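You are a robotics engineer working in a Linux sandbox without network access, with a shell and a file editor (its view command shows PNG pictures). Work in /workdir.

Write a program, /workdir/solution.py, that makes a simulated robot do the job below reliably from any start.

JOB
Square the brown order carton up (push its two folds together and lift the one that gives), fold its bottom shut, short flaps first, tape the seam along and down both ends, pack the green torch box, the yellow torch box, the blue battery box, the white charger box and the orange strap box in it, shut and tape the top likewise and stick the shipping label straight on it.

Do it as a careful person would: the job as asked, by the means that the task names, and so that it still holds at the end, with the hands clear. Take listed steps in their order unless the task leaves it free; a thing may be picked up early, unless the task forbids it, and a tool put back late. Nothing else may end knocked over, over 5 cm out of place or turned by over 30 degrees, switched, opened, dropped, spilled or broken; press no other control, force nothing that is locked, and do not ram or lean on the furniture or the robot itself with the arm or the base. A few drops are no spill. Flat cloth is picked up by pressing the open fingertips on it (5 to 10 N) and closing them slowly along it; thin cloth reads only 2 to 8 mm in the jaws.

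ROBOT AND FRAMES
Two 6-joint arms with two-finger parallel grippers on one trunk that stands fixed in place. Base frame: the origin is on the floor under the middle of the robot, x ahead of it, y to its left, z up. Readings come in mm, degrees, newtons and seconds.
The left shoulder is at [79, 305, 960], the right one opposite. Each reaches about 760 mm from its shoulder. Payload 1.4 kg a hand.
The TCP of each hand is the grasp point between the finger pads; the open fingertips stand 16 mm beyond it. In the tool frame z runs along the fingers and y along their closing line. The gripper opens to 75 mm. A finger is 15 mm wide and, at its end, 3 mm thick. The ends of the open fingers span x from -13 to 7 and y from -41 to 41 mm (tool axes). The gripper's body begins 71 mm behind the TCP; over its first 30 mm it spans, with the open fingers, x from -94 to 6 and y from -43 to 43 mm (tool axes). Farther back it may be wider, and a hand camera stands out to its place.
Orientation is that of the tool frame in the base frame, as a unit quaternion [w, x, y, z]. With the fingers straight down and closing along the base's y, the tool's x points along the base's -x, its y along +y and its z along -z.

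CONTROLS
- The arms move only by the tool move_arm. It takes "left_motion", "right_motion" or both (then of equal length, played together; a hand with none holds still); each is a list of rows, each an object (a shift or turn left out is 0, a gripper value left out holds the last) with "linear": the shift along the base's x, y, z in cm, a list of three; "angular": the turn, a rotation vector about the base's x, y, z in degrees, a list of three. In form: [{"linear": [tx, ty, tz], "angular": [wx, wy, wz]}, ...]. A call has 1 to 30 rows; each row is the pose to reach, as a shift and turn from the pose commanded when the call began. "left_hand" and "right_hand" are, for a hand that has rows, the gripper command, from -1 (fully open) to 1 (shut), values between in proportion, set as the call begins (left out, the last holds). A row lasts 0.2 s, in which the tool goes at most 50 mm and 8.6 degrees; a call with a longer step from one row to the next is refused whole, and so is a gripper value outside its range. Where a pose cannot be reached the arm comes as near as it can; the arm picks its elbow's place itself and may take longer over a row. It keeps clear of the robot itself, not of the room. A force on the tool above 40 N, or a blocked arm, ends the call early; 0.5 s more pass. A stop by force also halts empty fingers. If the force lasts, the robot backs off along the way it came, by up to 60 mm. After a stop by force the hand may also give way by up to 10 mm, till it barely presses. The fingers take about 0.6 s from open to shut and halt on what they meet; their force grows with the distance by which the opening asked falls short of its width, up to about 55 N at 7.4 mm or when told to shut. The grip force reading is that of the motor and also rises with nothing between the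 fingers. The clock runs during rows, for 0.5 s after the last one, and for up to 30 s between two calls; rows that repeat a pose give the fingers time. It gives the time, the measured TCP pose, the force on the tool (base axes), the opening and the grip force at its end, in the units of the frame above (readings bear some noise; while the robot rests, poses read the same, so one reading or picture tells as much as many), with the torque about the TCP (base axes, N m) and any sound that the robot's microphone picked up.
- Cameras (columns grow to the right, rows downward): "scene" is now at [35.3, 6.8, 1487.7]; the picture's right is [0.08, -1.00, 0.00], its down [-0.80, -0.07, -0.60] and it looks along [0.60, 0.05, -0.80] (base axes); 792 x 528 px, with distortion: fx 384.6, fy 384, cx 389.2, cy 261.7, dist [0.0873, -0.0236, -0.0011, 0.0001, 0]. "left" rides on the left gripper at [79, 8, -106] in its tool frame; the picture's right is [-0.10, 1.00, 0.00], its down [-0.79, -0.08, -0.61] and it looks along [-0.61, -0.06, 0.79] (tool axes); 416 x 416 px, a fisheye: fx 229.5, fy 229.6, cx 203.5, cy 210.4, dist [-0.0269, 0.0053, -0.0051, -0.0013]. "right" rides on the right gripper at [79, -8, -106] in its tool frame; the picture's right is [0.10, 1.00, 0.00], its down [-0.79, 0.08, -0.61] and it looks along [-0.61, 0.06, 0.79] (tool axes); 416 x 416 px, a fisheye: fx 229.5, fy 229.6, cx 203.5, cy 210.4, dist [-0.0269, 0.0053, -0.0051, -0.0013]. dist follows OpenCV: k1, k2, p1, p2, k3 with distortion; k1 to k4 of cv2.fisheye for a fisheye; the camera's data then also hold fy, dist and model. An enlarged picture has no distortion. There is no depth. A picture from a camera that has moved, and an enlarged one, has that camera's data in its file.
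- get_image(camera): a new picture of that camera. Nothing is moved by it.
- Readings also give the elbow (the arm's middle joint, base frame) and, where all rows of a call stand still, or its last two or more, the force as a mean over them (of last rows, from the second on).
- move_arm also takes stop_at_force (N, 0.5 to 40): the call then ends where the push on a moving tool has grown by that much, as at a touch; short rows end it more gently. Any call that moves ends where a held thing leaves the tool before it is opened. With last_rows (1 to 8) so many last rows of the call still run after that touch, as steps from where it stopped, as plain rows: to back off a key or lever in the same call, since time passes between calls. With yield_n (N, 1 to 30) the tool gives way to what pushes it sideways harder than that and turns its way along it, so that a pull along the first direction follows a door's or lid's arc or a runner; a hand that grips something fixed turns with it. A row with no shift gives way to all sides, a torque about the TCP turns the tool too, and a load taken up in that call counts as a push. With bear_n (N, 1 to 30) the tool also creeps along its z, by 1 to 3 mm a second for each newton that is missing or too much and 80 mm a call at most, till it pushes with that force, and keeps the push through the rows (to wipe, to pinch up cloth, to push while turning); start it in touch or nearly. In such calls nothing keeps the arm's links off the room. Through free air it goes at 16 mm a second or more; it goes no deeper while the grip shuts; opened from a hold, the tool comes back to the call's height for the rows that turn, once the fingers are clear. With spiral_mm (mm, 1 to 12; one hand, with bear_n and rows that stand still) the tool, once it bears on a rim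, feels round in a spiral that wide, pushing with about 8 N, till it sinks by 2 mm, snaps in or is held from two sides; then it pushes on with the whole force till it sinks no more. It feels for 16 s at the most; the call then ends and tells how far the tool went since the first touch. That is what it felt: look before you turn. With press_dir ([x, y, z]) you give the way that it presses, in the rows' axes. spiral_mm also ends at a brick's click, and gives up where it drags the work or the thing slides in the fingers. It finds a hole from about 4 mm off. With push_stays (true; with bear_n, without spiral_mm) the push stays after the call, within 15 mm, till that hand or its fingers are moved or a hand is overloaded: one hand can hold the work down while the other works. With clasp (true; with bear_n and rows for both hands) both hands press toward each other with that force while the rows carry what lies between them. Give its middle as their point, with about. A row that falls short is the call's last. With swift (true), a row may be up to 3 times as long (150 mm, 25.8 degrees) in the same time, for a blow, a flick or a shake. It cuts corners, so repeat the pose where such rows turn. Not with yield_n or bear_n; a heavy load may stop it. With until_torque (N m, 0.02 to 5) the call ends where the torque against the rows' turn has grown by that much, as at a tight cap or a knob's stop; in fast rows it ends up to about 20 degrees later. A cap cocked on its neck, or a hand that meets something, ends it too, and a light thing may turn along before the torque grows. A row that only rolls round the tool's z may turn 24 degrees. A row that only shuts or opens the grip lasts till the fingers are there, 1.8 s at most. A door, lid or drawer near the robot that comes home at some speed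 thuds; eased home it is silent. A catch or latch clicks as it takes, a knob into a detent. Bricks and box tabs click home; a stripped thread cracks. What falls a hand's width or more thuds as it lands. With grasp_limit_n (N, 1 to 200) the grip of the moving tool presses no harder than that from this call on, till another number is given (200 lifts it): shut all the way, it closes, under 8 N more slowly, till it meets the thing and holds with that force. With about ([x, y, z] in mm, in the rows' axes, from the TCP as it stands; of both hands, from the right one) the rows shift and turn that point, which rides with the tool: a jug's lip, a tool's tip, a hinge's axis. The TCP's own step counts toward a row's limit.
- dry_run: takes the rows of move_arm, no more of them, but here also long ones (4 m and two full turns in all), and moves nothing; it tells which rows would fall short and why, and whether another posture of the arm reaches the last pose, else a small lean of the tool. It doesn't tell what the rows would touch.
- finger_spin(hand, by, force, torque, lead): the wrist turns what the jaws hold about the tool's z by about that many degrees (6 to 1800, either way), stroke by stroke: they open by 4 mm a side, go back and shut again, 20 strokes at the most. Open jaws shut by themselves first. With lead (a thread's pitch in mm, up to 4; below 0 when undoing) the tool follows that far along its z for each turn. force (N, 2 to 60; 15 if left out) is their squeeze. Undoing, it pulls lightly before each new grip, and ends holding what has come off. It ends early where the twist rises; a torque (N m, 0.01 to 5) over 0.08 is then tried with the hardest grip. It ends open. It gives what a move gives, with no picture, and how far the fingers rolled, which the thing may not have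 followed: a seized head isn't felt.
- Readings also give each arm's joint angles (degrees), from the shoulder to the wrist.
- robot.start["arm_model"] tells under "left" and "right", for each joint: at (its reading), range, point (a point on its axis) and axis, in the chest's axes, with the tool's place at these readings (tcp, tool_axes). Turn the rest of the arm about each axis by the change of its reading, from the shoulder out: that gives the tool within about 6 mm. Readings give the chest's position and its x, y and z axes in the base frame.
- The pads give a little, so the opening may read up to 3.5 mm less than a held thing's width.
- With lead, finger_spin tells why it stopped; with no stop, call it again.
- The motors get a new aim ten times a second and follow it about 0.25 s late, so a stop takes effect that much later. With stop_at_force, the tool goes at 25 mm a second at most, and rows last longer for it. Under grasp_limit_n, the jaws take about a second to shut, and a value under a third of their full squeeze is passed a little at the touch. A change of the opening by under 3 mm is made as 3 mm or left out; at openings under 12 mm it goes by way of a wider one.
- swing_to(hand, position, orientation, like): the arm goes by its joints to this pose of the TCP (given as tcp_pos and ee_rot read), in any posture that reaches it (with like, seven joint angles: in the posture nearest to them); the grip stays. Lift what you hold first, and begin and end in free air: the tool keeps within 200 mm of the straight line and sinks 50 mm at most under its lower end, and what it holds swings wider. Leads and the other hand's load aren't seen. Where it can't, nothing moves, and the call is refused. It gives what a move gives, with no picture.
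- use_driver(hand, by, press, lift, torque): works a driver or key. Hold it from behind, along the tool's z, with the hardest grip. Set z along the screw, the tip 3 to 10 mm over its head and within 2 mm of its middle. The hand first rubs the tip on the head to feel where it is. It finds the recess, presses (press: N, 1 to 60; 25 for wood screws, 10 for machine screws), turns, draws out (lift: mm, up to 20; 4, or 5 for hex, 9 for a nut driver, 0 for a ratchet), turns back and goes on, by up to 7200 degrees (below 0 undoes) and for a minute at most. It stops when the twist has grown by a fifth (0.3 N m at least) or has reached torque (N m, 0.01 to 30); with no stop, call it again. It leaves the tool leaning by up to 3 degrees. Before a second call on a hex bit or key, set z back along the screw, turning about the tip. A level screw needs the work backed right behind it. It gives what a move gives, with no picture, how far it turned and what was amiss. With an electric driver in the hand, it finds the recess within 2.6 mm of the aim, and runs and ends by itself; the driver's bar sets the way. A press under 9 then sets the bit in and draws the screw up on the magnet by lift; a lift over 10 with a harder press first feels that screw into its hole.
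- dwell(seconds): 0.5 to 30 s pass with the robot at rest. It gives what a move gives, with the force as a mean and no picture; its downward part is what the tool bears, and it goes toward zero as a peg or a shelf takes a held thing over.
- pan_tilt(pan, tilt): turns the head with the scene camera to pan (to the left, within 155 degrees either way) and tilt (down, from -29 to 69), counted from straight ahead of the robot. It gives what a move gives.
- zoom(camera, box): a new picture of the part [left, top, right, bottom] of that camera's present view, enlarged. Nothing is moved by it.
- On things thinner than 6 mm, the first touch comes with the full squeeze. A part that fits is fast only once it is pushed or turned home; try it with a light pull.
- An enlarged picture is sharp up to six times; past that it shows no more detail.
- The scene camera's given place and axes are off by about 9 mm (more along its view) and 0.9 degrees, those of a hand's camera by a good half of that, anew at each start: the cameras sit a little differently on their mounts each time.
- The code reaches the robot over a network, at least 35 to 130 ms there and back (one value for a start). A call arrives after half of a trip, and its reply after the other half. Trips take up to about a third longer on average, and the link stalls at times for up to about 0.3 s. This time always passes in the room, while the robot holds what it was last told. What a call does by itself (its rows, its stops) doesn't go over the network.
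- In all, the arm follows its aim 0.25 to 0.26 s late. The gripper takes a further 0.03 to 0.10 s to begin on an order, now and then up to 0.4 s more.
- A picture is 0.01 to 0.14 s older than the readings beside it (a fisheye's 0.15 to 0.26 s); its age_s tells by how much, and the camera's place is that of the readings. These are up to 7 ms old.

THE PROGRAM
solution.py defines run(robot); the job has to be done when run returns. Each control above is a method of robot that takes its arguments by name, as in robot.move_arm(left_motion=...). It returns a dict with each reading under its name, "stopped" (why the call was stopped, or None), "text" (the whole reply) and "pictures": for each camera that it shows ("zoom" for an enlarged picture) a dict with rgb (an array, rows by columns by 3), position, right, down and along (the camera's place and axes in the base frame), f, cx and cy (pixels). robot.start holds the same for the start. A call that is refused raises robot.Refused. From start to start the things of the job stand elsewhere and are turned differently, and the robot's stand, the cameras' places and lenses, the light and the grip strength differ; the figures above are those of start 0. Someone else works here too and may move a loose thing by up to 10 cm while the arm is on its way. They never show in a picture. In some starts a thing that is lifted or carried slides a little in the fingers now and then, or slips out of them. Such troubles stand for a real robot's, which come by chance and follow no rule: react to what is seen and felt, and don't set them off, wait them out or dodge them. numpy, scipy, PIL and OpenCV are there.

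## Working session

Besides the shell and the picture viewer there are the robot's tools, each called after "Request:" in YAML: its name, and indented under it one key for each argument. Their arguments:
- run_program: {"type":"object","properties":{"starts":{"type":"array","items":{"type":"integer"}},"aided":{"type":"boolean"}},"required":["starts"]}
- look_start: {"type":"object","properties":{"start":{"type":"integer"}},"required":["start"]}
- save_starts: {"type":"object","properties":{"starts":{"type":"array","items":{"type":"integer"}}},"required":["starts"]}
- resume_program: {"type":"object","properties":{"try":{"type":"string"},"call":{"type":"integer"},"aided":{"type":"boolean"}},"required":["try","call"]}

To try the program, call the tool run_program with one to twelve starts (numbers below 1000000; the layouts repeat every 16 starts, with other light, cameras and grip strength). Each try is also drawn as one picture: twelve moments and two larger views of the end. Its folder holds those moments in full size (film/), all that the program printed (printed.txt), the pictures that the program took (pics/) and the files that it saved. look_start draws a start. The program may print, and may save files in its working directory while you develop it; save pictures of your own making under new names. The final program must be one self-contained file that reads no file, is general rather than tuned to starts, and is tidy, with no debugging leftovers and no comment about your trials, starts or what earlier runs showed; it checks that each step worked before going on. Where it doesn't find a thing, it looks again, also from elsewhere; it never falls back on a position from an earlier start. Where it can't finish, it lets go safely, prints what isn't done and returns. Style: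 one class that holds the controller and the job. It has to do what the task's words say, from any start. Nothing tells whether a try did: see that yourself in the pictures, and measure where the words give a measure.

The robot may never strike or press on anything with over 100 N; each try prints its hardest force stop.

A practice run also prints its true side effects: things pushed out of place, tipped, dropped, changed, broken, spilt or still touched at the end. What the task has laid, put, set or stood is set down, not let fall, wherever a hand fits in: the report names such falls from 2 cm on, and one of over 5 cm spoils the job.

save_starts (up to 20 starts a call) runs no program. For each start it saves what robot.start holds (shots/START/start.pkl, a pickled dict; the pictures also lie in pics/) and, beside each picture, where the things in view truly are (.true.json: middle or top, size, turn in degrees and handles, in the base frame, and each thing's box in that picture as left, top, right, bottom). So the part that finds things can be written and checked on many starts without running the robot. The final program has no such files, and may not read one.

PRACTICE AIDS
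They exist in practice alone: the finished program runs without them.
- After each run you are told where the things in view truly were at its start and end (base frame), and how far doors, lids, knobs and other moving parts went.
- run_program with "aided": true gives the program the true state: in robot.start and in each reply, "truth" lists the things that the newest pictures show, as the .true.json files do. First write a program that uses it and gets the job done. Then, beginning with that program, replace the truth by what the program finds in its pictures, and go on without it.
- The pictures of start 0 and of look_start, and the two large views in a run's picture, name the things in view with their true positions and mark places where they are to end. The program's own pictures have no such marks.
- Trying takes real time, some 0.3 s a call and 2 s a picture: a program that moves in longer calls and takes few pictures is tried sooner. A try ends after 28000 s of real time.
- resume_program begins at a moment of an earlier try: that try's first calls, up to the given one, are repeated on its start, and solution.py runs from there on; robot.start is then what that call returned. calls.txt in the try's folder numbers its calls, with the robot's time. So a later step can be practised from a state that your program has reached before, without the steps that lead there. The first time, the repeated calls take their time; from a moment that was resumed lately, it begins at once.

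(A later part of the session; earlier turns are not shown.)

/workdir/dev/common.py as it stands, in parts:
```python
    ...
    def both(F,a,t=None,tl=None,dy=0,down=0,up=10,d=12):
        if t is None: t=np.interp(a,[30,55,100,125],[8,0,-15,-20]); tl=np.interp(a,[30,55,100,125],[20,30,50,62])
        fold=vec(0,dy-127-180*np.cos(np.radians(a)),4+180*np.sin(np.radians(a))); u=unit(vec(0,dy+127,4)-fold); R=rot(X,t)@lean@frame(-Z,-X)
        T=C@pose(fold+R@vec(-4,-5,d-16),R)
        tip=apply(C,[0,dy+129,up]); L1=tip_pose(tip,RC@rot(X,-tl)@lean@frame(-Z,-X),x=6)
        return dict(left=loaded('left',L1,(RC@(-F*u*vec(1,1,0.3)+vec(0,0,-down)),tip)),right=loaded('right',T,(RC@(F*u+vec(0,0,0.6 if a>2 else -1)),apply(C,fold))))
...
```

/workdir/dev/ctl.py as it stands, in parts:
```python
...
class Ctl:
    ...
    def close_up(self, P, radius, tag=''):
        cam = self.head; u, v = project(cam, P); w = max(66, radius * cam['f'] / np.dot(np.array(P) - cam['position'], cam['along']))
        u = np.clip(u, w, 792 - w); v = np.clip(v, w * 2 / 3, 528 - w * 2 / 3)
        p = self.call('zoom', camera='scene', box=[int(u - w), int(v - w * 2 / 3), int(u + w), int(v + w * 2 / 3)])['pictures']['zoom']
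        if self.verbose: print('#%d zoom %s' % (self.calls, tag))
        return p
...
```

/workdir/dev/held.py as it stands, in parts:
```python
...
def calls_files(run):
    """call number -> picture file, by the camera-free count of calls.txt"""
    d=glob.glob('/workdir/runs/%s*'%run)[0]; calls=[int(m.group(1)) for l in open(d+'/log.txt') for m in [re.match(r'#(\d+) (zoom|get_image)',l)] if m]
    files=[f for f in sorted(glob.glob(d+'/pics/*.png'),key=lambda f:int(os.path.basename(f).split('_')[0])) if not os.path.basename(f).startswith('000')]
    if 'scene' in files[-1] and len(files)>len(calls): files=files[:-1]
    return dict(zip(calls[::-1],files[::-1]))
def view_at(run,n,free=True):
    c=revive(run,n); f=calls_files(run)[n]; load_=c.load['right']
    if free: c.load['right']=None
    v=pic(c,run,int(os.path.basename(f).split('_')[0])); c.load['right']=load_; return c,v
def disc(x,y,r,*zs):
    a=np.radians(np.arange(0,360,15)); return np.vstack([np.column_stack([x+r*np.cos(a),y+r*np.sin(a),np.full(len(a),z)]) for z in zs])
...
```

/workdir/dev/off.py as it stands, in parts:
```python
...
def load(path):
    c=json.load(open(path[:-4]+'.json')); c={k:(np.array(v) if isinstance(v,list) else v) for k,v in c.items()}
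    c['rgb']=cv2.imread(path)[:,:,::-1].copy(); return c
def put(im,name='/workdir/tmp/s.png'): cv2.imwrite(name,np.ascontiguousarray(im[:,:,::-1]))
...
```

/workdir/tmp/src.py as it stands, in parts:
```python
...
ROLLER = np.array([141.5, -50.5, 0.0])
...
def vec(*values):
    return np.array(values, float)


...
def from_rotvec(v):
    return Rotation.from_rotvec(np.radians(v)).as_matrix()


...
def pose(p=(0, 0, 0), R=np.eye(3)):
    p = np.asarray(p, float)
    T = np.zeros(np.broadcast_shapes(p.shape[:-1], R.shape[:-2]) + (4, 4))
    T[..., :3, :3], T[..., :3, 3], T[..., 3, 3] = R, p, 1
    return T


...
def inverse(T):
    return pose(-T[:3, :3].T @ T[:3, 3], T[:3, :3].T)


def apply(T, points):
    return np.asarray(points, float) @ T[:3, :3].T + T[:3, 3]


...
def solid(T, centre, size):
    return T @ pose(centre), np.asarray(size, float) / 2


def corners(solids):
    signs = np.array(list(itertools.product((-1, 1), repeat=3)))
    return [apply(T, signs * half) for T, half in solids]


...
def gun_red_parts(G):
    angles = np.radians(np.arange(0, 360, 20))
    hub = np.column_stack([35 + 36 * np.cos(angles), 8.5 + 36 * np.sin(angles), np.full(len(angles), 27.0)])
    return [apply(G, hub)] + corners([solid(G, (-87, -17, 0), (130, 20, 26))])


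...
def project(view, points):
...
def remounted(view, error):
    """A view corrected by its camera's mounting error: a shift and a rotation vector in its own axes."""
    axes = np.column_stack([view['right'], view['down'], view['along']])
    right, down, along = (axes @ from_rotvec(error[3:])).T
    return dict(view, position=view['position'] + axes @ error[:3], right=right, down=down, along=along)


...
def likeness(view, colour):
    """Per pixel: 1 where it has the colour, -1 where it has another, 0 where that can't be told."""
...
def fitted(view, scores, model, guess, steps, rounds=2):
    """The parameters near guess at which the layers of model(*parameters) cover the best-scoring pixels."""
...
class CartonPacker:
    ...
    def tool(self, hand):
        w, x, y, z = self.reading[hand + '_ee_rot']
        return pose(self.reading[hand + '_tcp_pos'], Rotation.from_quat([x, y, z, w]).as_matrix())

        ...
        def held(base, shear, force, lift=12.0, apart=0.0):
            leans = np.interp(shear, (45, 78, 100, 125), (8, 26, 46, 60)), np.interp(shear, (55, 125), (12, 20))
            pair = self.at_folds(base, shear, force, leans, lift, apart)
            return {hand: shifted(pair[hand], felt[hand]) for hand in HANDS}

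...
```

```bash
cd /workdir; cat src/f_pack.py; cat dev/held.py; cat tmp/g2.py; cat dev/build.py
```

```text
    # ------------------------------------------------------------ packing

    def plan_grip(self, colour, B, offset, obstacles):
        """The most upright way to take a box at B: the tool's pose, its lean along the box and its opening. None if there is none."""
        size = GOODS[colour]
        opening = min(FULL_OPENING, size[1] + 26)
        tilts = np.linspace(-1, 1, 9) * (20 if colour in TORCHES else 12)
        options = sorted(itertools.product((0, 180), (0, -7, 7, -14, 14), tilts), key=lambda option: abs(option[1]) + abs(option[2]))
        grips = np.array([B @ pose(R=rot(Z, flip)) @ box_grip(size, offset, lean, tilt) for flip, lean, tilt in options])
        rooms = [self.room('left', poses, obstacles, opening) + 6 for poses in (grips, grips @ pose(-55 * Z))]
        margins = [solve('left', poses)[1] for poses in (shifted(grips, -15 * Z), shifted(grips, 25 * Z) @ pose(-45 * Z))]
        for wanted in (4, 1):
            for T, (_, lean, _), room in zip(grips, options, np.min(rooms + margins, 0)):
                if room > wanted:
                    return T, lean, opening
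        return None

    def shift_to_reach(self, colour, offset):
        B = self.poses[colour]
        inward = unit((LEFT_SHOULDER - B[:3, 3]) * (1, 1, 0))
        distances = (distance for distance in range(0, 150, 10) if self.plan_grip(colour, shifted(B, distance * inward), offset, []))
        return (next(distances, 150) + (15 if colour in TORCHES else 35)) * inward

    def make_way(self, colour, shift):
        """Draw nearer the boxes that a box's shift would leave no room for a finger beside."""
        B, distance = self.poses[colour], np.linalg.norm(shift)
        shares = np.linspace(0, 1, int(distance / 4) + 2)
        swept = placed(shifted(B, shares[:, None] * shift), box_beads(GOODS[colour]))
        for other in TORCHES if colour in TORCHES else SMALL_GOODS:
            if other in self.solids and (self.poses[other] - B)[:3, 3] @ shift > 25 * distance:
                tight = gap_to_solids(swept, self.solids[other], floor=0) < 22
                if tight[:-2].any():
                    self.draw_nearer(other, (1.1 - shares[tight.argmax()]) * shift)

    def draw_nearer(self, colour, shift):
        """Hook the shut fingers behind a box and slide it toward the robot. A box out of their reach is drawn a little by its top."""
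        self.make_way(colour, shift)
        self.see_box(colour)
        B, size, outward = self.poses[colour], np.array(GOODS[colour]), -unit(shift)
        edge = np.min(size[:2] / 2 / (np.abs(outward @ B[:3, :2]) + 1e-6))
        obstacles, options = self.obstacles(colour, 'order board'), []
        for beyond, slant, side in itertools.product((9, 5, 0, -5), range(20, 72, 4), (1, -1)):
            tip = B[:3, 3] + (edge + beyond) * outward + (size[2] / 2 - max(0, beyond) / 2) * Z
            T = at_tip(tip, frame(outward * np.tan(np.radians(slant)) - Z, side * np.cross(Z, outward)))
            room = self.room('left', np.array([T, shifted(T, 30 * Z), shifted(T, shift / 3)]), obstacles, 0).min()
            options.append((min(room, 6) + beyond - 0.1 * slant - 99 * (room < -3), beyond, T, tip))
        merit, beyond, T, tip = max(options, key=lambda option: option[0])
        if merit < -50:
            raise RuntimeError(f'the {colour} box is out of reach')
        if beyond < 5:
            shift = -outward * min(np.linalg.norm(shift), size[1] * 0.6)
        self.travel(left=shifted(T, 30 * Z), grip={'left': 0})
        self.go(left=[T, loaded('left', T, (-3.5 * Z, tip))], step=10, rest=2)
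        self.go(left=[loaded('left', shifted(T, share * shift), (-3.5 * Z - 2.5 * outward, tip + share * shift)) for share in (0, 1)], step=10)
        self.go(left=[shifted(T, shift + 5 * outward + height * Z) for height in (0, 50)], step=20)
        self.set_box(colour, shifted(B, shift))
        self.park('left')
        self.see_box(colour)

    def close_on(self, colour, T):
        """Bring the open jaws down round a box and shut them. The height of a small box's grip is felt from what it lies on."""
        size, up = GOODS[colour], -T[:3, 2]
        if colour in TORCHES:
            if self.descend('left', T, 45 * up) > 16:
                return False
        else:
            rise = size[2] - 11 - self.opening['left'] / 2 * abs(T[2, 1])
            higher = self.descend('left', shifted(T, -rise * up), (rise + 35) * up, beyond=12)
            self.go(left=shifted(T, (higher + 2) * up), step=8, rest=2)
        self.grip('left', 0, rest=8, grasp_limit_n=BOX_SQUEEZE)
        return self.width('left') > min(size) - 6

    def take_box(self, colour, offset):
        """Returns the tool's lean along the box."""
        size, misses = GOODS[colour], 0
        for _ in range(10):
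            view = self.see_box(colour)
            B = self.poses[colour]
            plan = self.plan_grip(colour, B, offset, self.obstacles(colour, 'order board', *(SMALL_GOODS if colour in TORCHES else ())))
            if plan is None:
                self.draw_nearer(colour, self.shift_to_reach(colour, offset))
                continue
            T, lean, opening = plan
            T = shifted(T, (0, 9, -9)[misses % 3] * B[:3, 1])
            self.travel(left=T @ pose(-55 * Z), grip={'left': opening})
            if self.box_has_moved(colour, view):
                self.park('left')
                continue
            if self.close_on(colour, T):
                self.load['left'] = placed(inverse(box_grip(size, offset, lean)), box_beads(size))
                del self.solids[colour]
                self.go(left=[shifted(T, 15 * Z), shifted(T, 25 * Z) @ pose(-45 * Z)], step=15)
                return lean
            misses += 1
            self.grip('left', opening)
            self.go(left=T @ pose(-55 * Z))
            self.park('left')
        raise RuntimeError(f'the {colour} box could not be taken')

    def floor(self):
        """Frame in the middle of the upright carton's floor, with x along the carton and y toward the robot."""
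        return level(*self.place, TABLE + 2 * CARD + 0.5) @ pose(R=rot(Z, 90))

    def entry(self, T):
        """The way down between the flaps, in the middle of the carton, toward the tool's pose T."""
        floor = self.floor()
        middle = shifted(T, -0.7 * floor[:3, 1] * (floor[:3, 1] @ (T - floor)[:3, 3]) - T[2, 3] * Z)
        return [within_reach('left', shifted(middle, height * Z), -floor[:3, 0]) for height in (1000, 960, 920, 885)]

    def roomiest(self, poses):
        """Of the left tool's poses in the carton, the one that keeps the hand and wrist farthest from the flaps."""
        beads = self.beads('left', solve('left', np.array(poses))[0], 45)[:, UPPER_BEADS:]
        high = np.flatnonzero(beads[0, :, 2] > TABLE + DEPTH)
        return poses[gap_to_solids(beads[:, high], self.carton_at()).argmax()]

    def set_in(self, T, beyond, gap):
        """Set the left hand's box down in the carton with the tool at about T, and open the jaws by gap."""
        way, across = self.entry(T), self.floor()[:3, 1]
        self.travel(left=way[0], step=30)
        self.go(left=way[1:], step=20, rest=0)
        for shift in (0, 8, -8, 16, -16):
            if self.descend('left', shifted(T, shift * across), 72 * Z, beyond) < 12 + beyond:
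                self.go(left=shifted(self.aim['left'], -0.6 * min(self.lag('left')[2] + 3, 0) * Z), step=8)
                self.load['left'] = None
                self.grip('left', self.width('left') + gap)
                if self.width('left') < self.opening['left'] - 1.2:
                    self.grip('left', self.width('left') - 2)
                return
        raise RuntimeError('something is in the way in the carton')

    def push_to_wall(self, side):
        """Feel the top of the torch box just set in, and push it to its wall. Returns the frame of the lane beside it."""
        def fingers(y, z):
            return floor @ at_tip(vec(5, side * y, z), rot(X, -7 * (side < 0)) @ frame(-Z, X))

        floor, (_, width, height) = self.floor(), GOODS['green']
        outward = side * floor[:3, 1]
        self.go(left=shifted(self.aim['left'], 55 * Z), step=15, rest=0)
        self.grip('left', 0, rest=2)
        higher = self.descend('left', fingers(35, height), 28 * Z, beyond=12)
        if abs(higher) > 18:
            raise RuntimeError('the torch box does not lie flat in the carton')
        floor = shifted(floor, higher * Z)
        self.go(left=fingers(35, height + 20), step=15, rest=0)
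        for y in (-8, 0, -16, 8):
            if self.descend('left', fingers(y, height - 22), 42 * Z) < 13:
                self.go(left=shifted(self.aim['left'], (40 - y) * outward), step=6, rest=2)
                face = outward @ (apply(self.tool('left'), (0, 0, 12)) - floor[:3, 3]) + 4
                self.go(left=shifted(self.aim['left'], -20 * outward), step=10, rest=0)
                return shifted(floor, outward * (face - (WIDTH - CARD) / 2 + width))
        raise RuntimeError('the torch boxes lie askew')

    def pack_box(self, colour):
        """The torch boxes go along the walls, blue and white in the lane between them, and orange on top of blue."""
        size, lane = GOODS[colour], None
        side = 1 if colour in ('yellow', 'white') else -1
        lean = self.take_box(colour, 0 if colour in TORCHES else 18 * side)
        self.see_carton()
        if colour in TORCHES:
            hold = box_grip(size, 0, lean, -7 * (side < 0))
            self.set_in(self.roomiest([self.floor() @ pose((x, 35 * side, size[2] / 2)) @ hold for x in range(-25, 26, 5)]), 12, 12)
            self.packed.append(colour)
            lane = self.push_to_wall(side)
        else:
            # The fingers thicken upward, so they stop short of the floor in order not to wedge in the lane.
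            height = {'blue': 36, 'white': 41, 'orange': 53}[colour]
            tcp = self.floor() @ self.middle_lane @ pose((23 * side, 0, height))
            self.set_in(self.roomiest([tcp @ pose(R=rot(Y, lean) @ frame(-Z, X)) for lean in range(-12, 13, 2)]), 0, 5)
            self.packed.append(colour)
        self.go(left=shifted(self.aim['left'], 55 * Z), step=15, rest=2)
        if self.lag('left')[2] > 14:
            self.grip('left', max(0, self.width('left') - 6))
        self.go(left=self.entry(self.aim['left'])[::-1], step=25)
        self.park('left')
        self.see_carton()
        if lane is not None:
            self.middle_lane = inverse(self.floor()) @ lane

    def pack(self):
        self.park()
        for colour in GOODS:
            if colour not in self.packed:
                self.pack_box(colour)
        self.grip('left', 40, rest=1, grasp_limit_n=200)

exec(open('/workdir/dev/off.py').read())
import re
COLOURS['tape']=((-4,20),(0.85,9),(-3,3))
def calls_files(run):
    """call number -> picture file, by the camera-free count of calls.txt"""
    d=glob.glob('/workdir/runs/%s*'%run)[0]; calls=[int(m.group(1)) for l in open(d+'/log.txt') for m in [re.match(r'#(\d+) (zoom|get_image)',l)] if m]
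    files=[f for f in sorted(glob.glob(d+'/pics/*.png'),key=lambda f:int(os.path.basename(f).split('_')[0])) if not os.path.basename(f).startswith('000')]
    if 'scene' in files[-1] and len(files)>len(calls): files=files[:-1]
    return dict(zip(calls[::-1],files[::-1]))
def view_at(run,n,free=True):
    c=revive(run,n); f=calls_files(run)[n]; load_=c.load['right']
    if free: c.load['right']=None
    v=pic(c,run,int(os.path.basename(f).split('_')[0])); c.load['right']=load_; return c,v
def disc(x,y,r,*zs):
    a=np.radians(np.arange(0,360,15)); return np.vstack([np.column_stack([x+r*np.cos(a),y+r*np.sin(a),np.full(len(a),z)]) for z in zs])
def gun_layers(G):
    roller=disc(141.5,-50.5,12,-24,24)
    red=gun_red_parts(G)
    return [[apply(G,disc(35,8.5,53,-22,25)),apply(G,np.vstack([disc(141.5,-50.5,12,-23,21),[(76,40,-23),(76,40,23)]])),red[1]],red]
def fit_held(c,v,z=None,zs=6):
    G=c.tool('right')@inverse(c.gun_grip); p=apply(G,ROLLER)
    t,r=likeness(v,'tape'),likeness(v,'red'); sc=[np.maximum(t,r),0.5*(r.clip(0)-t.clip(0))]
    def at(*e): return pose(p+e[:3],from_rotvec(e[3:])@G[:3,:3])@pose(-ROLLER)
    g=vec(0,0,-6 if z is None else z-p[2],0,0,0); e=g
    for _ in range(2): e=fitted(v,sc,lambda *e:gun_layers(at(*e)),e,(8,8,zs if z is None else 0.01,3,3,3))
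    return G,at(*e),e,sc
exec(open('dev/held.py').read())
ims=[]
for run,n,on in (('104_start1',170,0),('104_start1',172,0),('102_start0',136,0),('102_start0',134,0),('102_start3',135,0),('102_start3',133,1),('102_start1',133,1),('102_start1',408,1),('102_start3',385,1),('102_start1',141,1),('102_start3',393,1),('094',390,1)):
    c,v=view_at(run,n); t=c.truth['red tape gun']; t0=time.time()
    G,H,e,sc=fit_held(c,v,c.rim()[2,3]+CARD/2+12 if on else None)
    print(run,n,e,'centre err before',G[:3,3]-t['centre'],'after',H[:3,3]-t['centre'],'yaw',t['yaw'],round(heading(H)),'tilt',t['tilt'],round(np.degrees(np.arccos(H[2,2])),1),'%.2f'%agreement(v,sc,gun_layers(H)),'%.1fs'%(time.time()-t0))
    ims.append(overlay(v,sc[0],gun_layers(H)[0])[:,:396])
put(np.vstack([np.hstack(ims[i:i+4]) for i in (0,4,8)]))
import sys,glob,base64,os
# usage: build.py [final] | [exp=dev/x.py] [from=run:call] [until=step]
def source(): return ''.join(open(f).read() for f in sorted(glob.glob('/workdir/src/*.py')))
if __name__=='__main__':
    a=dict(x.split('=') if '=' in x else (x,1) for x in sys.argv[1:]); s=source()
    if 'final' not in a:
        st=None
        if 'from' in a:
            r,c=a['from'].split(':'); st=base64.b64encode(open(glob.glob('/workdir/runs/%s*/state_%s.pkl'%(r,c))[0],'rb').read()).decode()
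        s=s[:s.index('def run(robot)')]+'STATE=%r\nUNTIL=%r\nBEGIN=%r\nVERBOSE=%r\nKEEP=%r\nPEEK=%r\n'%(st,a.get('until'),a.get('begin'),int(a.get('v',0)),'keep' in a,a.get('peek'))+open('/workdir/dev/harness.py').read()
        if 'exp' in a: s+='\n'+open(a['exp']).read()
    compile(s,'solution','exec'); open('/workdir/solution.py','w').write(s)
```

```bash
cd /workdir; cat dev/harness.py; cat dev/off.py; cat dev/e60.py; python3 tmp/g2.py
```

```text
import pickle, base64, time, traceback, sys
np.set_printoptions(precision=1, suppress=True, linewidth=220)
class Dev(CartonPacker):
    def __init__(s, robot):
        super().__init__(robot); s.calls=0; s.truth={}; s.done=0; s.log=open('log.txt','w')
        if STATE: vars(s).update(pickle.loads(base64.b64decode(STATE)))
        else: s.note(robot.start)
        if isinstance(s.tint,dict): s.tint=s.tint['scene']; s.fresh=True
    def say(s,*a,loud=False):
        print('#%d'%s.calls,*a,file=s.log,flush=True)
        if loud or VERBOSE: print('#%d'%s.calls,*a)
    def save(s):
        d={k:v for k,v in vars(s).items() if k not in('robot','log')}; d['reading']={k:v for k,v in s.reading.items() if k not in('pictures','truth','arm_model','text')}
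        pickle.dump(d,open('state_%d.pkl'%s.calls,'wb'))
    def note(s,r):
        for t in r.get('truth') or []: s.truth[t['name'].replace('brown order ','')]=dict(t,call=s.calls)
    def where(s):
        f=sys._getframe(2); names=[]
        while f:
            if f.f_code.co_name not in('call','send','play','go','go_both','wrapped','work','run','<module>','<lambda>') and f.f_globals is globals(): names.append('%s:%d'%(f.f_code.co_name,f.f_lineno))
            f=f.f_back
        return '<'.join(names[:2])
    def call(s,control,**k):
        s.save(); s.calls+=1; r=super().call(control,**k); s.note(r)
        extra=[l for l in r['text'].split('\n') if not l.startswith(('clock','left_','right_','chest','head','stops so far','left joints','right joints')) and control=='move_arm']
        if extra: s.say('!',s.where(),extra,loud='heard' not in extra[0])
        if control in('zoom','get_image'): print('#%d'%s.calls,control,s.where(),s.brief(),file=s.log,flush=True)
        return r
    def brief(s):
        t={n:v for n,v in s.truth.items() if v['call']==s.calls}; c=t.get('carton')
        return (c and (c['centre'],c['yaw'],c['tilt'])), ' '.join('%s %g'%(''.join(w[0] if w!='back' else 'k' for w in n.split()[1:]),v['now']) for n,v in sorted(t.items()) if 'now' in v)
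    def play(s,rows,grip=None,**k):
        w=s.where(); super().play(rows,grip,**k)
        for h in rows: print('#%d'%s.calls,w,h[0],'p',s.tool(h)[:3,3],'lag',s.lag(h),'F',np.array(s.reading[h+'_ft_force']),'w',s.width(h),'q',solve(h,s.tool(h))[0].round().astype(int),file=s.log,flush=True)
        if any(w.startswith(k+':') or k=='fold_long_flap' and k in w for k in (PEEK or '').split(',') if k): s.peek(w)
    def peek(s,tag):
        # practice only: one more picture, to log the truth
        if not PEEK: return
        P=s.body()[:3,3]+Z*60; s.close_up(P,330); t=s.truth; g=t.get('red tape gun'); o=[]
        if s.load['right'] is not None and g and g['call']==s.calls and s.gun_grip is not None:
            G=s.tool('right')@inverse(s.gun_grip); o=['gun err',G[:3,3]-g['centre'],'roller',apply(inverse(s.rim()),apply(G,ROLLER)),g['yaw'],g['tilt']]
        s.say('peek',tag,s.brief(),*o,s.sounds.count('rip'),s.box_truth())
    def box_truth(s):
        b=s.true_body(); o=[]
        for k in GOODS:
            t=[v for n,v in s.truth.items() if n.startswith(k) and 'size' in v]
            if t and t[0]['call']==s.calls:
                p=np.array(t[0]['centre'])
                if s.load['left'] is not None and np.linalg.norm(p-s.tool('left')[:3,3])<70: o.append('%s HELD %s'%(k[0],apply(inverse(s.tool('left')),p)))
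                if b and np.abs(p-b[0])[:2].max()<125: o.append('%s %s y%d t%d'%(k[0],p-b[0]*(1,1,0),wrap(t[0]['yaw']-b[1]-90,180),t[0]['tilt']))
        return ' '.join(o)
    def true_body(s):
        t=s.truth; w=[t.get('carton %s wall'%n) for n in('left','right')]
        if all(w) and all(x['call']==s.calls for x in w):
            d=np.subtract(w[0]['centre'],w[1]['centre']); return np.mean([x['centre'] for x in w],0),np.degrees(np.arctan2(-d[0],d[1])),w[0]['now']
        c=t.get('carton')
        if c and c['call']==s.calls and not s.lying and s.shear>88:
            yaw=wrap(c['yaw']+90,180); u=rot(Z,yaw)@X; p=np.array(c['centre']); return p-u*91.5*np.sign(u@(p-s.body()[:3,3])),yaw,0
    def compare(s,name,args):
        key={'see_gun':('gun','red tape gun'),'see_label':('label','shipping label'),'see_box':(args and args[0],)*2}.get(name)
        if key:
            t=[v for n,v in s.truth.items() if n.startswith(key[1]) and 'size' in v]; P=s.poses[key[0]]
            if t: s.say(name,key[0],P[:3,3],'err',P[:3,3]-t[0]['centre'],'%.1f'%wrap(heading(P)-t[0]['yaw'],90),loud=t[0]['call']==s.calls and np.linalg.norm(P[:3,3]-t[0]['centre'])>5)
        elif name in('see_carton','see_tube'):
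            b=s.true_body(); s.say(name,s.place,'%.1f'%s.shear,b and ('err',s.body()[:3,3]-b[0],round(float(wrap(s.place[2]-b[1],180)),1),b[2]))
        elif name=='see_boards':
            t=s.truth.get('order board'); P=s.poses['order board']; B=s.poses['tools board']
            s.say('order',t and (P[:2,3]-t['centre'][:2],round(wrap(heading(P)-t['yaw'],180),1)),'tools',B[:2,3],round(heading(B),1),'label in board',apply(inverse(B),s.poses['label'][:3,3]),'card','card' in s.solids and s.solids['card'][0][0][:3,3])
    def steps(s):
        all_=super().steps()
        def wrap_step(i,name,step):
            def go():
                s.done=i; s.say('STEP',i,name,'t=%.0f'%s.reading['clock']); step(); s.done=i+1; s.save()
            return name,go
        first=int(BEGIN) if BEGIN else s.done
        return [wrap_step(i,*x) for i,x in enumerate(all_) if first<=i<(int(UNTIL) if UNTIL else 99)]
def _moved(s,k,v):
    r=CartonPacker.box_has_moved(s,k,v); s.say('moved?',k,r,loud=r); return r
Dev.box_has_moved=_moved
def _hook(name):
    def wrapped(s,*a,**k):
        r=getattr(CartonPacker,name)(s,*a,**k); s.compare(name,a); return r
    setattr(Dev,name,wrapped)
for _n in dir(CartonPacker):
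    if _n.startswith('see_'): _hook(_n)
def main(c): c.work()
def run(robot):
    c=Dev(robot)
    try:
        if vars(c).pop('fresh',0): c.overview()
        main(c)
    except Exception as e: c.say('FAILED',repr(e),'<'.join('%s:%d'%(f.name,f.lineno) for f in traceback.extract_tb(e.__traceback__)[:-7:-1]),loud=True)
    c.save(); c.say('END step %d t=%.0f cpu=%.0f'%(c.done,c.reading['clock'],time.process_time()),loud=True)
    if not KEEP: robot.get_image(camera='scene'); robot.pan_tilt(pan=150,tilt=-29)
def _label(s,L,profile):
    r=CartonPacker.label_at(s,L,profile); t=s.truth.get('shipping label'); b=s.true_body()
    s.say('label_at',r[0][:3,3],'%.1f fit %.2f'%(heading(r[0]),r[1]),t and t['call']==s.calls and (t['centre'],t['yaw'],t['tilt']),b and (b[0],round(float(b[1]),1))); return r
Dev.label_at=_label
"""offline helpers: exec(open('dev/off.py').read())"""
import sys,time,json,glob,pickle,os
sys.path.insert(0,'/workdir/dev'); import build
open('/workdir/tmp/src.py','w').write(build.source()); exec(compile(build.source(),'/workdir/tmp/src.py','exec')); np.set_printoptions(precision=1,suppress=True,linewidth=220)
def load(path):
    c=json.load(open(path[:-4]+'.json')); c={k:(np.array(v) if isinstance(v,list) else v) for k,v in c.items()}
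    c['rgb']=cv2.imread(path)[:,:,::-1].copy(); return c
def put(im,name='/workdir/tmp/s.png'): cv2.imwrite(name,np.ascontiguousarray(im[:,:,::-1]))
def quat(R): x,y,z,w=Rotation.from_matrix(R).as_quat(); return [w,x,y,z]
class Fake:
    """ideal arms; zooms are cut from one picture"""
    Refused=KeyError
    def __init__(s,view=None):
        s.view=view; s.T={h:forward(h,PARKED) for h in HANDS}; s.w={h:0 for h in HANDS}; s.t=0; s.hook=None; s.start=s.reply()
    def reply(s,**k):
        r=dict(stopped=None,text='',clock=s.t,**k)
        for h in HANDS: r.update({h+'_tcp_pos':s.T[h][:3,3].copy(),h+'_ee_rot':quat(s.T[h][:3,:3]),h+'_grip_width':s.w[h],h+'_ft_force':[0,0,0]})
        return r
    def move_arm(s,**k):
        A=dict(s.T); n=len(k.get('left_motion') or k.get('right_motion')); assert n<=30
        for h in HANDS:
            if h+'_hand' in k: s.w[h]=37.5*(1-k[h+'_hand'])
        for i in range(n):
            for h in HANDS:
                if h+'_motion' in k:
                    r=k[h+'_motion'][i]; T=pose(A[h][:3,3]+10*np.array(r['linear']),from_rotvec(r['angular'])@A[h][:3,:3])
                    assert rows_between(s.T[h],T,50,8.6)<=1.0001; s.T[h]=T
            if s.hook: s.hook([h for h in HANDS if h+'_motion' in k])
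        s.t+=n*.2+.5; return s.reply()
    def dwell(s,seconds): s.t+=seconds; return s.reply()
    def pan_tilt(s,**k): return s.reply()
    def get_image(s,camera): return s.reply(pictures={camera:s.view})
    def zoom(s,camera,box):
        v=s.view; k=792/(box[2]-box[0]); z={a:v[a] for a in('position','right','down','along')}; z.update(f=v['f']*k,cx=(v['cx']-box[0])*k,cy=(v['cy']-box[1])*k)
        u,w=np.meshgrid(np.arange(792.),np.arange(528.)); P=v['position']+100*(((u-z['cx'])/z['f'])[...,None]*v['right']+((w-z['cy'])/z['f'])[...,None]*v['down']+v['along'])
        uv=project(v,P).astype(np.float32); z['rgb']=cv2.remap(v['rgb'],uv[...,0],uv[...,1],cv2.INTER_CUBIC); return s.reply(pictures={'zoom':z})
def overlay(view,score,parts):
    im=view['rgb'].copy(); o=outline(view,parts)>127; im[cv2.morphologyEx(o.astype(np.uint8),cv2.MORPH_GRADIENT,np.ones((2,2)))>0]=(255,0,255)
    s=np.repeat((127+127*score).astype(np.uint8)[...,None],3,2); s[cv2.morphologyEx(o.astype(np.uint8),cv2.MORPH_GRADIENT,np.ones((2,2)))>0]=(255,0,0)
    return np.hstack([im,s])
def revive(run,call):
    c=CartonPacker(Fake()); r=c.robot; vars(c).update(pickle.load(open(glob.glob('/workdir/runs/%s*/state_%s.pkl'%(run,call))[0],'rb'))); c.robot=r; return c
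def pic(c,run,n):
    """the view as the program had it (zooms: needs calls made with the same head)"""
    f=glob.glob('/workdir/runs/%s*/pics/%03d_*.png'%(run,n))[0]; raw=load(f)
    if 'zoom' not in f: c.robot.view=raw; return c.overview()
    v=halved(remounted(raw,c.mount)); val=chroma(v); H,W=val.shape[:2]; u,w=np.meshgrid(np.arange(W*1.),np.arange(H*1.)); L,_=sampled(c.head,c.head['lights'],on_plane(v,np.stack([u,w],-1),760))
    un=c.unhidden(v); return dict(v,tones=tones(val,c.tint,L[...,1]+np.median((val[...,2]-L[...,0])[un>0])),unhidden=un,print=3 if v['f']<600 else 5)
def main(c):
    top=shifted(c.rim(),CARD/2*Z)
    def trial(att,f,dx=0,step=8):
        t=top@pose((dx,0,0))
        c.roll(t,(-70,60,att),step=25); c.roll(t,(-70,22,att),(-70,20,att,(0,-f)))
        c.sounds=[]; r=c.roll(t,(10,20,att,(2,-f)),step=step); s1=[x for x in c.sounds if x]
        c.close_up(c.body()[:3,3]+Z*60,330); g=c.truth['red tape gun']; G=c.tool('right')@inverse(c.gun_grip); e=G[:3,3]-g['centre']; b=c.true_body()
        c.sounds=[]; c.roll(t,(10,60,att),(-60,150,att),step=25)
        c.say(dx,s1,'roller x',apply(G,ROLLER)[0].round(1),'err',e,g['yaw'],g['tilt'],b and b[0],loud=True)
    for dx in (-36,-32,-28,-24,-20,3,6): trial((0,0,0),7,dx)
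    for att in ((-10,0,0),(15,0,0),(35,0,0)):
        for y,z in ((-190,-50),(-190,40)):
            c.roll(top,(-190,60,att),(y,z,att),step=25); G=c.tool('right')@inverse(c.gun_grip); c.close_up(apply(G,(10,-15,0)),170); g=c.truth['red tape gun']; c.say(att,y,z,G[:3,3]-g['centre'],g['yaw'],g['tilt'],loud=True)
104_start1 170 [11.3 -1.3 -1.9 -1.  -1.3 -7.2] centre err before [-6.2 -0.1 12.9] after [-7.   2.3 12.1] yaw 88.0 68 tilt 90 92.2 0.67 0.1s
104_start1 172 [ 16.5  -3.6 -10.   -0.4  -0.8  -5.9] centre err before [-6.2  0.  12.2] after [ 0.8 -1.7  2.6] yaw 89.0 74 tilt 90 91.5 0.66 0.2s
102_start0 136 [ 37.7 -20.7 -33.8  -1.9  -1.6  -0.3] centre err before [-7.2  2.9 11.6] after [ 26.6 -13.4 -19.8] yaw 60.0 78 tilt 94 91.9 0.74 0.1s
102_start0 134 [ 40.5 -20.8 -39.2  -2.   -3.3   7.7] centre err before [-8.6  3.5 10.9] after [ 35.5 -12.7 -25.4] yaw 59.0 74 tilt 96 95.7 0.68 0.2s
102_start3 135 [ 14.2  -5.2  -3.5  -2.2  -2.1 -11. ] centre err before [-4.2  0.4 12.3] after [-8.7  2.9 11. ] yaw 87.0 57 tilt 90 93.1 0.72 0.2s
102_start3 133 [ 17.9  -6.1 -12.2  -0.9  -0.7  -6.3] centre err before [-4.9  1.2 11.4] after [ 2.6 -2.1  0.4] yaw 84.0 73 tilt 91 92.5 0.72 0.1s
102_start1 133 [ 21.1  -7.6 -13.   -0.8   0.1  -8.8] centre err before [-6.3  2.1 12.4] after [ 2.6 -2.3  0.5] yaw 85.0 73 tilt 91 91.9 0.73 0.2s
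102_start1 408 [ 19.6  -9.3 -12.9  -1.8  -2.   -4.7] centre err before [-6.   4.3 12. ] after [ 2.7 -1.5  1.9] yaw 107.0 95 tilt 86 88.6 0.69 0.2s
102_start3 385 [ 17.6  -5.5 -10.4  -0.5  -2.7  -1.2] centre err before [-5.3  2.6  8.9] after [ 4.7 -2.1 -0.6] yaw 103.0 94 tilt 85 88.3 0.65 0.2s
102_start1 141 [ 16.2   0.2 -10.9  -0.7  -2.9   1.6] centre err before [-6.2 -3.  14.3] after [ 1.9 -2.7  0.3] yaw -73.0 -70 tilt 94 97.7 0.56 0.2s
102_start3 393 [ 20.9   5.6 -10.2   3.   -5.    2.4] centre err before [-7.4  0.5 13.4] after [-0.  -1.5  3.9] yaw -70.0 -65 tilt 95 100.5 0.59 0.2s
094 390 [ 9.8 -4.8 -1.4 -2.3 -1.3 -5.6] centre err before [ 1.9  1.6 -0.1] after [1.3 0.7 1.9] yaw 121.0 109 tilt 84 86.2 0.73 0.2s
```

View /workdir/tmp/s.png

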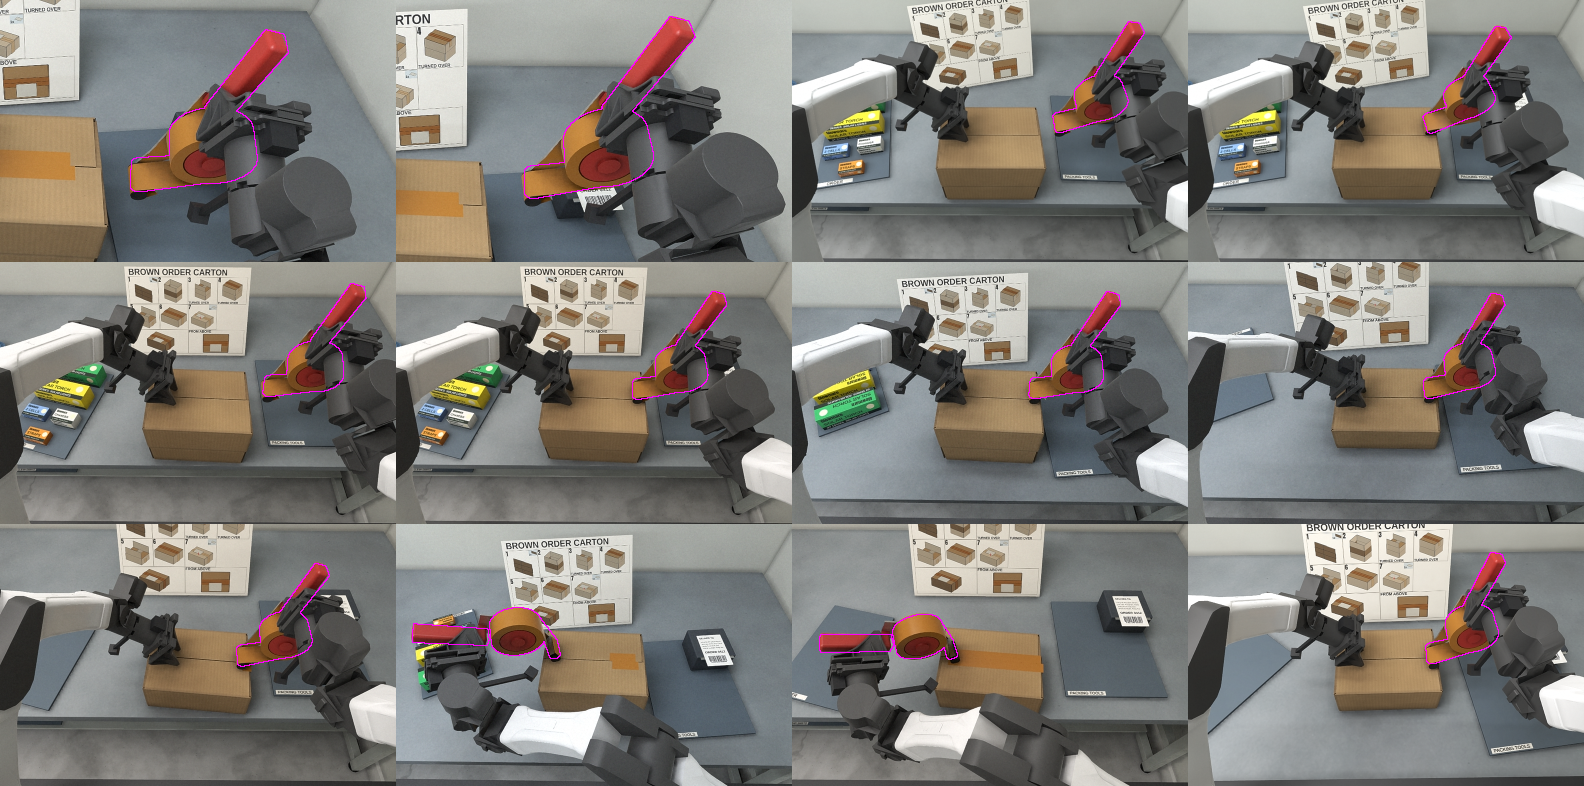

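```bash
cd /workdir; cat > tmp/g3.py <<'E'
exec(open('dev/held.py').read())
f=calls_files('104_start1'); print({k:os.path.basename(v) for k,v in f.items()})
ims=[cv2.imread(f[n])[:,:,::-1] for n in (170,172)]
ks=[k for k in f if k>172][:4]
ims+=[cv2.imread(f[n])[:,:,::-1] for n in (ks[0],ks[-1])]
put(np.vstack([np.hstack(ims[:2]),np.hstack(ims[2:])]))
E
python3 tmp/g3.py
```

```text
{180: '214_zoom.png', 178: '212_zoom.png', 176: '209_zoom.png', 174: '207_zoom.png', 172: '205_zoom.png', 170: '203_zoom.png', 167: '200_zoom.png', 162: '194_zoom.png', 157: '188_zoom.png', 152: '183_zoom.png', 147: '177_zoom.png', 142: '171_zoom.png', 137: '165_zoom.png'}
```

View /workdir/tmp/s.png

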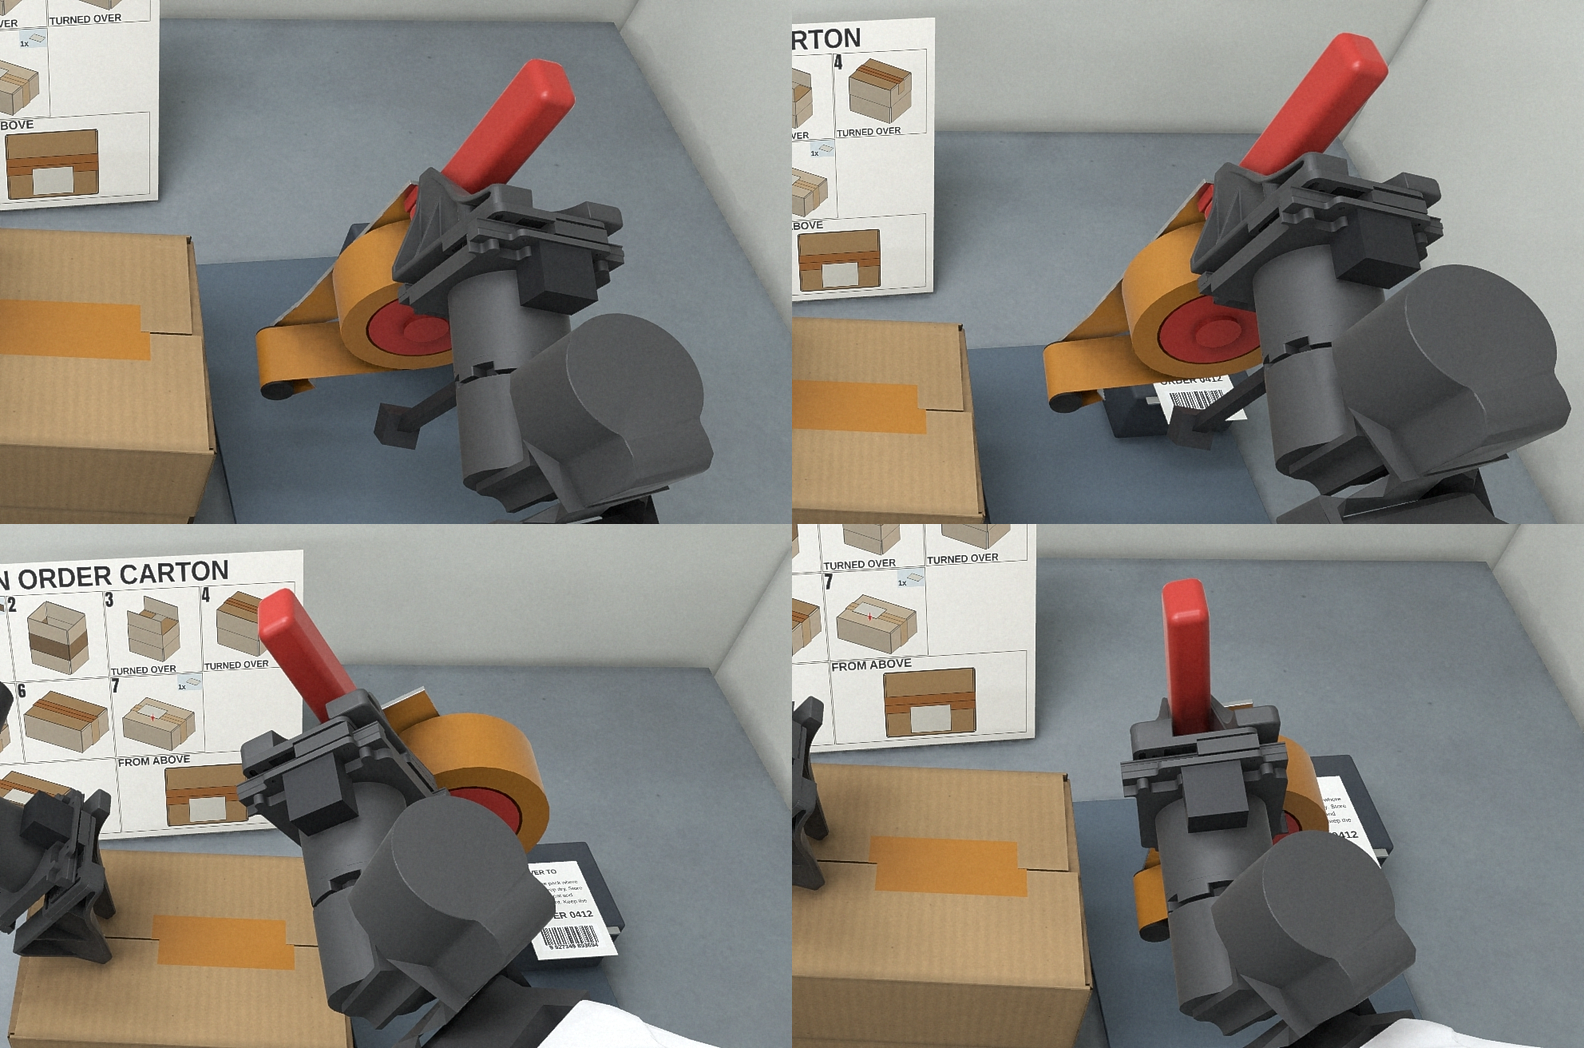

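```bash
cd /workdir; cat > tmp/g4.py <<'E'
exec(open('dev/held.py').read())
# geometry on the lying gun, and on the held one
c,v=view_at('104_start1',170)
raw=remounted(load(calls_files('104_start1')[170]),c.mount)
G=c.tool('right')@inverse(c.gun_grip); t=c.truth['red tape gun']; G[:3,3]=t['centre']; print(t)
im=raw['rgb'].copy()
def draw(P,col):
    for p in project(raw,P): cv2.circle(im,tuple(int(x) for x in np.round(p)),1,col,-1)
draw(apply(G,disc(35,8.5,53,-24,24)),(0,255,0)); draw(apply(G,disc(141.5,-50.5,12,-24,24)),(0,255,255)); draw(apply(G,disc(35,8.5,36,27)),(255,255,0))
draw(gun_red_parts(G)[1],(0,0,255))
a=cv2.resize(im[40:440,220:620],None,fx=2,fy=2,interpolation=cv2.INTER_CUBIC)
f=calls_files('102_start1'); k=[n for n in f if 'see_gun' in ''.join(l for l in open(glob.glob('runs/102_start1*')[0]+'/log.txt') if l.startswith('#%d zoom'%n)) or 0]
print(k)
print([l for l in open(glob.glob('runs/102_start1*')[0]+'/log.txt') if 'see_gun' in l][:5])
put(a)
E
python3 tmp/g4.py
```

```text
{'name': 'red tape gun', 'centre': [431.0, -264.0, 1001.0], 'size': [307.0, 125.0, 58.0], 'yaw': 88.0, 'tilt': 90, 'foot_top_z': [838.0, 1164.0], 'handles': [[432.0, -266.0, 1097.0]], 'call': 170}
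[]
['#38 see_gun gun [ 462.9 -212.   777. ] err [ 0.9 -1.   0. ] 0.8\n', '#49 see_gun gun [ 389.6 -366.2  777. ] err [-0.4 -2.2  0. ] -0.2\n', '#118 see_gun gun [ 389.8 -366.5  777. ] err [-0.2 -2.5  0. ] -0.0\n', '#120 see_gun gun [ 389.8 -366.5  777. ] err [-0.2 -2.5  0. ] -0.0\n', '#393 see_gun gun [ 389.5 -365.4  777. ] err [ 0.5 -2.4  0. ] 0.1\n']
```

View /workdir/tmp/s.png

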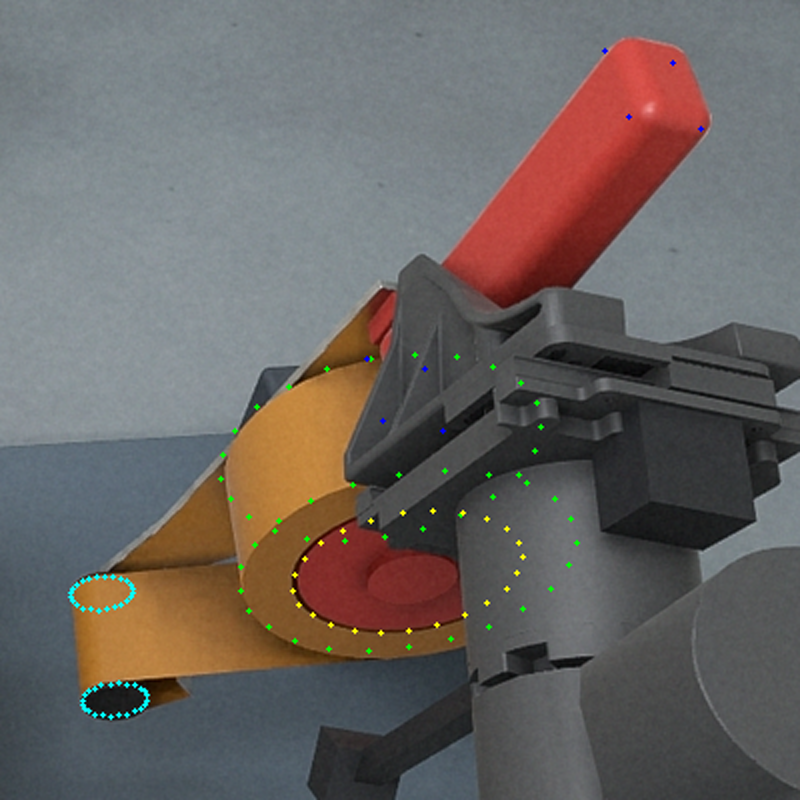

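```bash
cd /workdir; cat >> dev/held.py <<'E'

def gun_layers(G):
    hub,handle=apply(G,disc(35,8.5,36,27)),corners([solid(G,(-87,-17,0),(130,23,28))])[0]
    tape=[apply(G,disc(35,8.5,53,-23,26)),apply(G,np.vstack([disc(141.5,-50.5,12,-23),disc(141.5,-50.5,12,24)[9:20],[(72,46,-23),(72,46,24)]]))]
    plate=apply(G,[(141,-52,-27),(-25,-29,-27),(-25,20,-27),(70,20,-27)])
    return [tape+[handle],tape+[handle,plate],[hub,handle]]
def fit_held(c,v,z=None,zs=6,k=0.02):
    G=c.tool('right')@inverse(c.gun_grip); p=apply(G,ROLLER)
    t,r=likeness(v,'tape'),likeness(v,'red'); both=np.maximum(t,r); k=k*(600/v['f'])**2*2
    sc=[k*both.clip(-1,0),k*both.clip(0),k*0.5*(r.clip(0)-t.clip(0))]
    def at(*e): return pose(p+e[:3],from_rotvec(e[3:])@G[:3,:3])@pose(-ROLLER)
    g=vec(0,0,-6 if z is None else z-p[2],0,0,0); e=g
    e=fitted(v,sc,lambda *e:gun_layers(at(*e)),e,(8,8,zs if z is None else 0.01,2,2,2))
    return G,at(*e),e,[both]
E
python3 tmp/g2.py
```

```text
104_start1 170 [ 10.1  -2.4 -12.    0.2   0.3  -2.2] centre err before [-6.2 -0.1 12.9] after [ 1.8 -2.8  0.6] yaw 88.0 83 tilt 90 90.5 0.74 0.1s
104_start1 172 [ 11.2  -2.6 -13.    0.4  -0.2  -1.7] centre err before [-6.2  0.  12.2] after [ 2.3 -3.2 -1.3] yaw 89.0 82 tilt 90 90.8 0.75 0.1s
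102_start0 136 [ 21.  -17.  -24.   -3.   -1.3  -1.9] centre err before [-7.2  2.9 11.6] after [ 8.5 -7.  -8.6] yaw 60.0 76 tilt 94 91.6 0.72 0.2s
102_start0 134 [ 31.6 -16.7 -33.1  -1.5   0.9  -3.2] centre err before [-8.6  3.5 10.9] after [ 20.5  -9.6 -20. ] yaw 59.0 82 tilt 96 91.7 0.67 0.1s
102_start3 135 [ 12.5  -5.9 -18.4   1.1   1.9  -2.1] centre err before [-4.2  0.4 12.3] after [ 9.7 -7.9 -7.5] yaw 87.0 92 tilt 90 88.8 0.75 0.1s
102_start3 133 [ 10.3  -4.7 -12.2  -0.3   0.1  -3. ] centre err before [-4.9  1.2 11.4] after [ 1.2 -2.6 -0.4] yaw 84.0 80 tilt 91 91.7 0.70 0.1s
102_start1 133 [ 11.9  -6.7 -13.   -0.7  -0.5  -2. ] centre err before [-6.3  2.1 12.4] after [ 1.8 -2.8  0.4] yaw 85.0 78 tilt 91 92.4 0.68 0.1s
102_start1 408 [ 12.1  -8.5 -12.9  -0.9  -0.8  -2. ] centre err before [-6.   4.3 12. ] after [ 1.5 -2.6  0.6] yaw 107.0 102 tilt 86 87.4 0.67 0.1s
102_start3 385 [ 12.7  -4.7 -10.4   0.4  -0.6  -2.1] centre err before [-5.3  2.6  8.9] after [ 2.9 -3.2 -2. ] yaw 103.0 101 tilt 85 86.2 0.67 0.1s
102_start1 141 [ 16.   -0.9 -10.9  -2.2  -2.4   1.5] centre err before [-6.2 -3.  14.3] after [ 2.7 -0.9 -1.9] yaw -73.0 -71 tilt 94 96.8 0.53 0.1s
102_start3 393 [ 18.8   3.1 -10.2   1.5  -4.4   1.9] centre err before [-7.4  0.5 13.4] after [-0.2 -0.8  2.3] yaw -70.0 -66 tilt 95 99.5 0.64 0.1s
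094 390 [ 1.7 -5.  -1.4 -1.4 -0.3 -1.7] centre err before [ 1.9  1.6 -0.1] after [ 0.7 -0.8  0.4] yaw 121.0 115 tilt 84 85.2 0.73 0.1s
```

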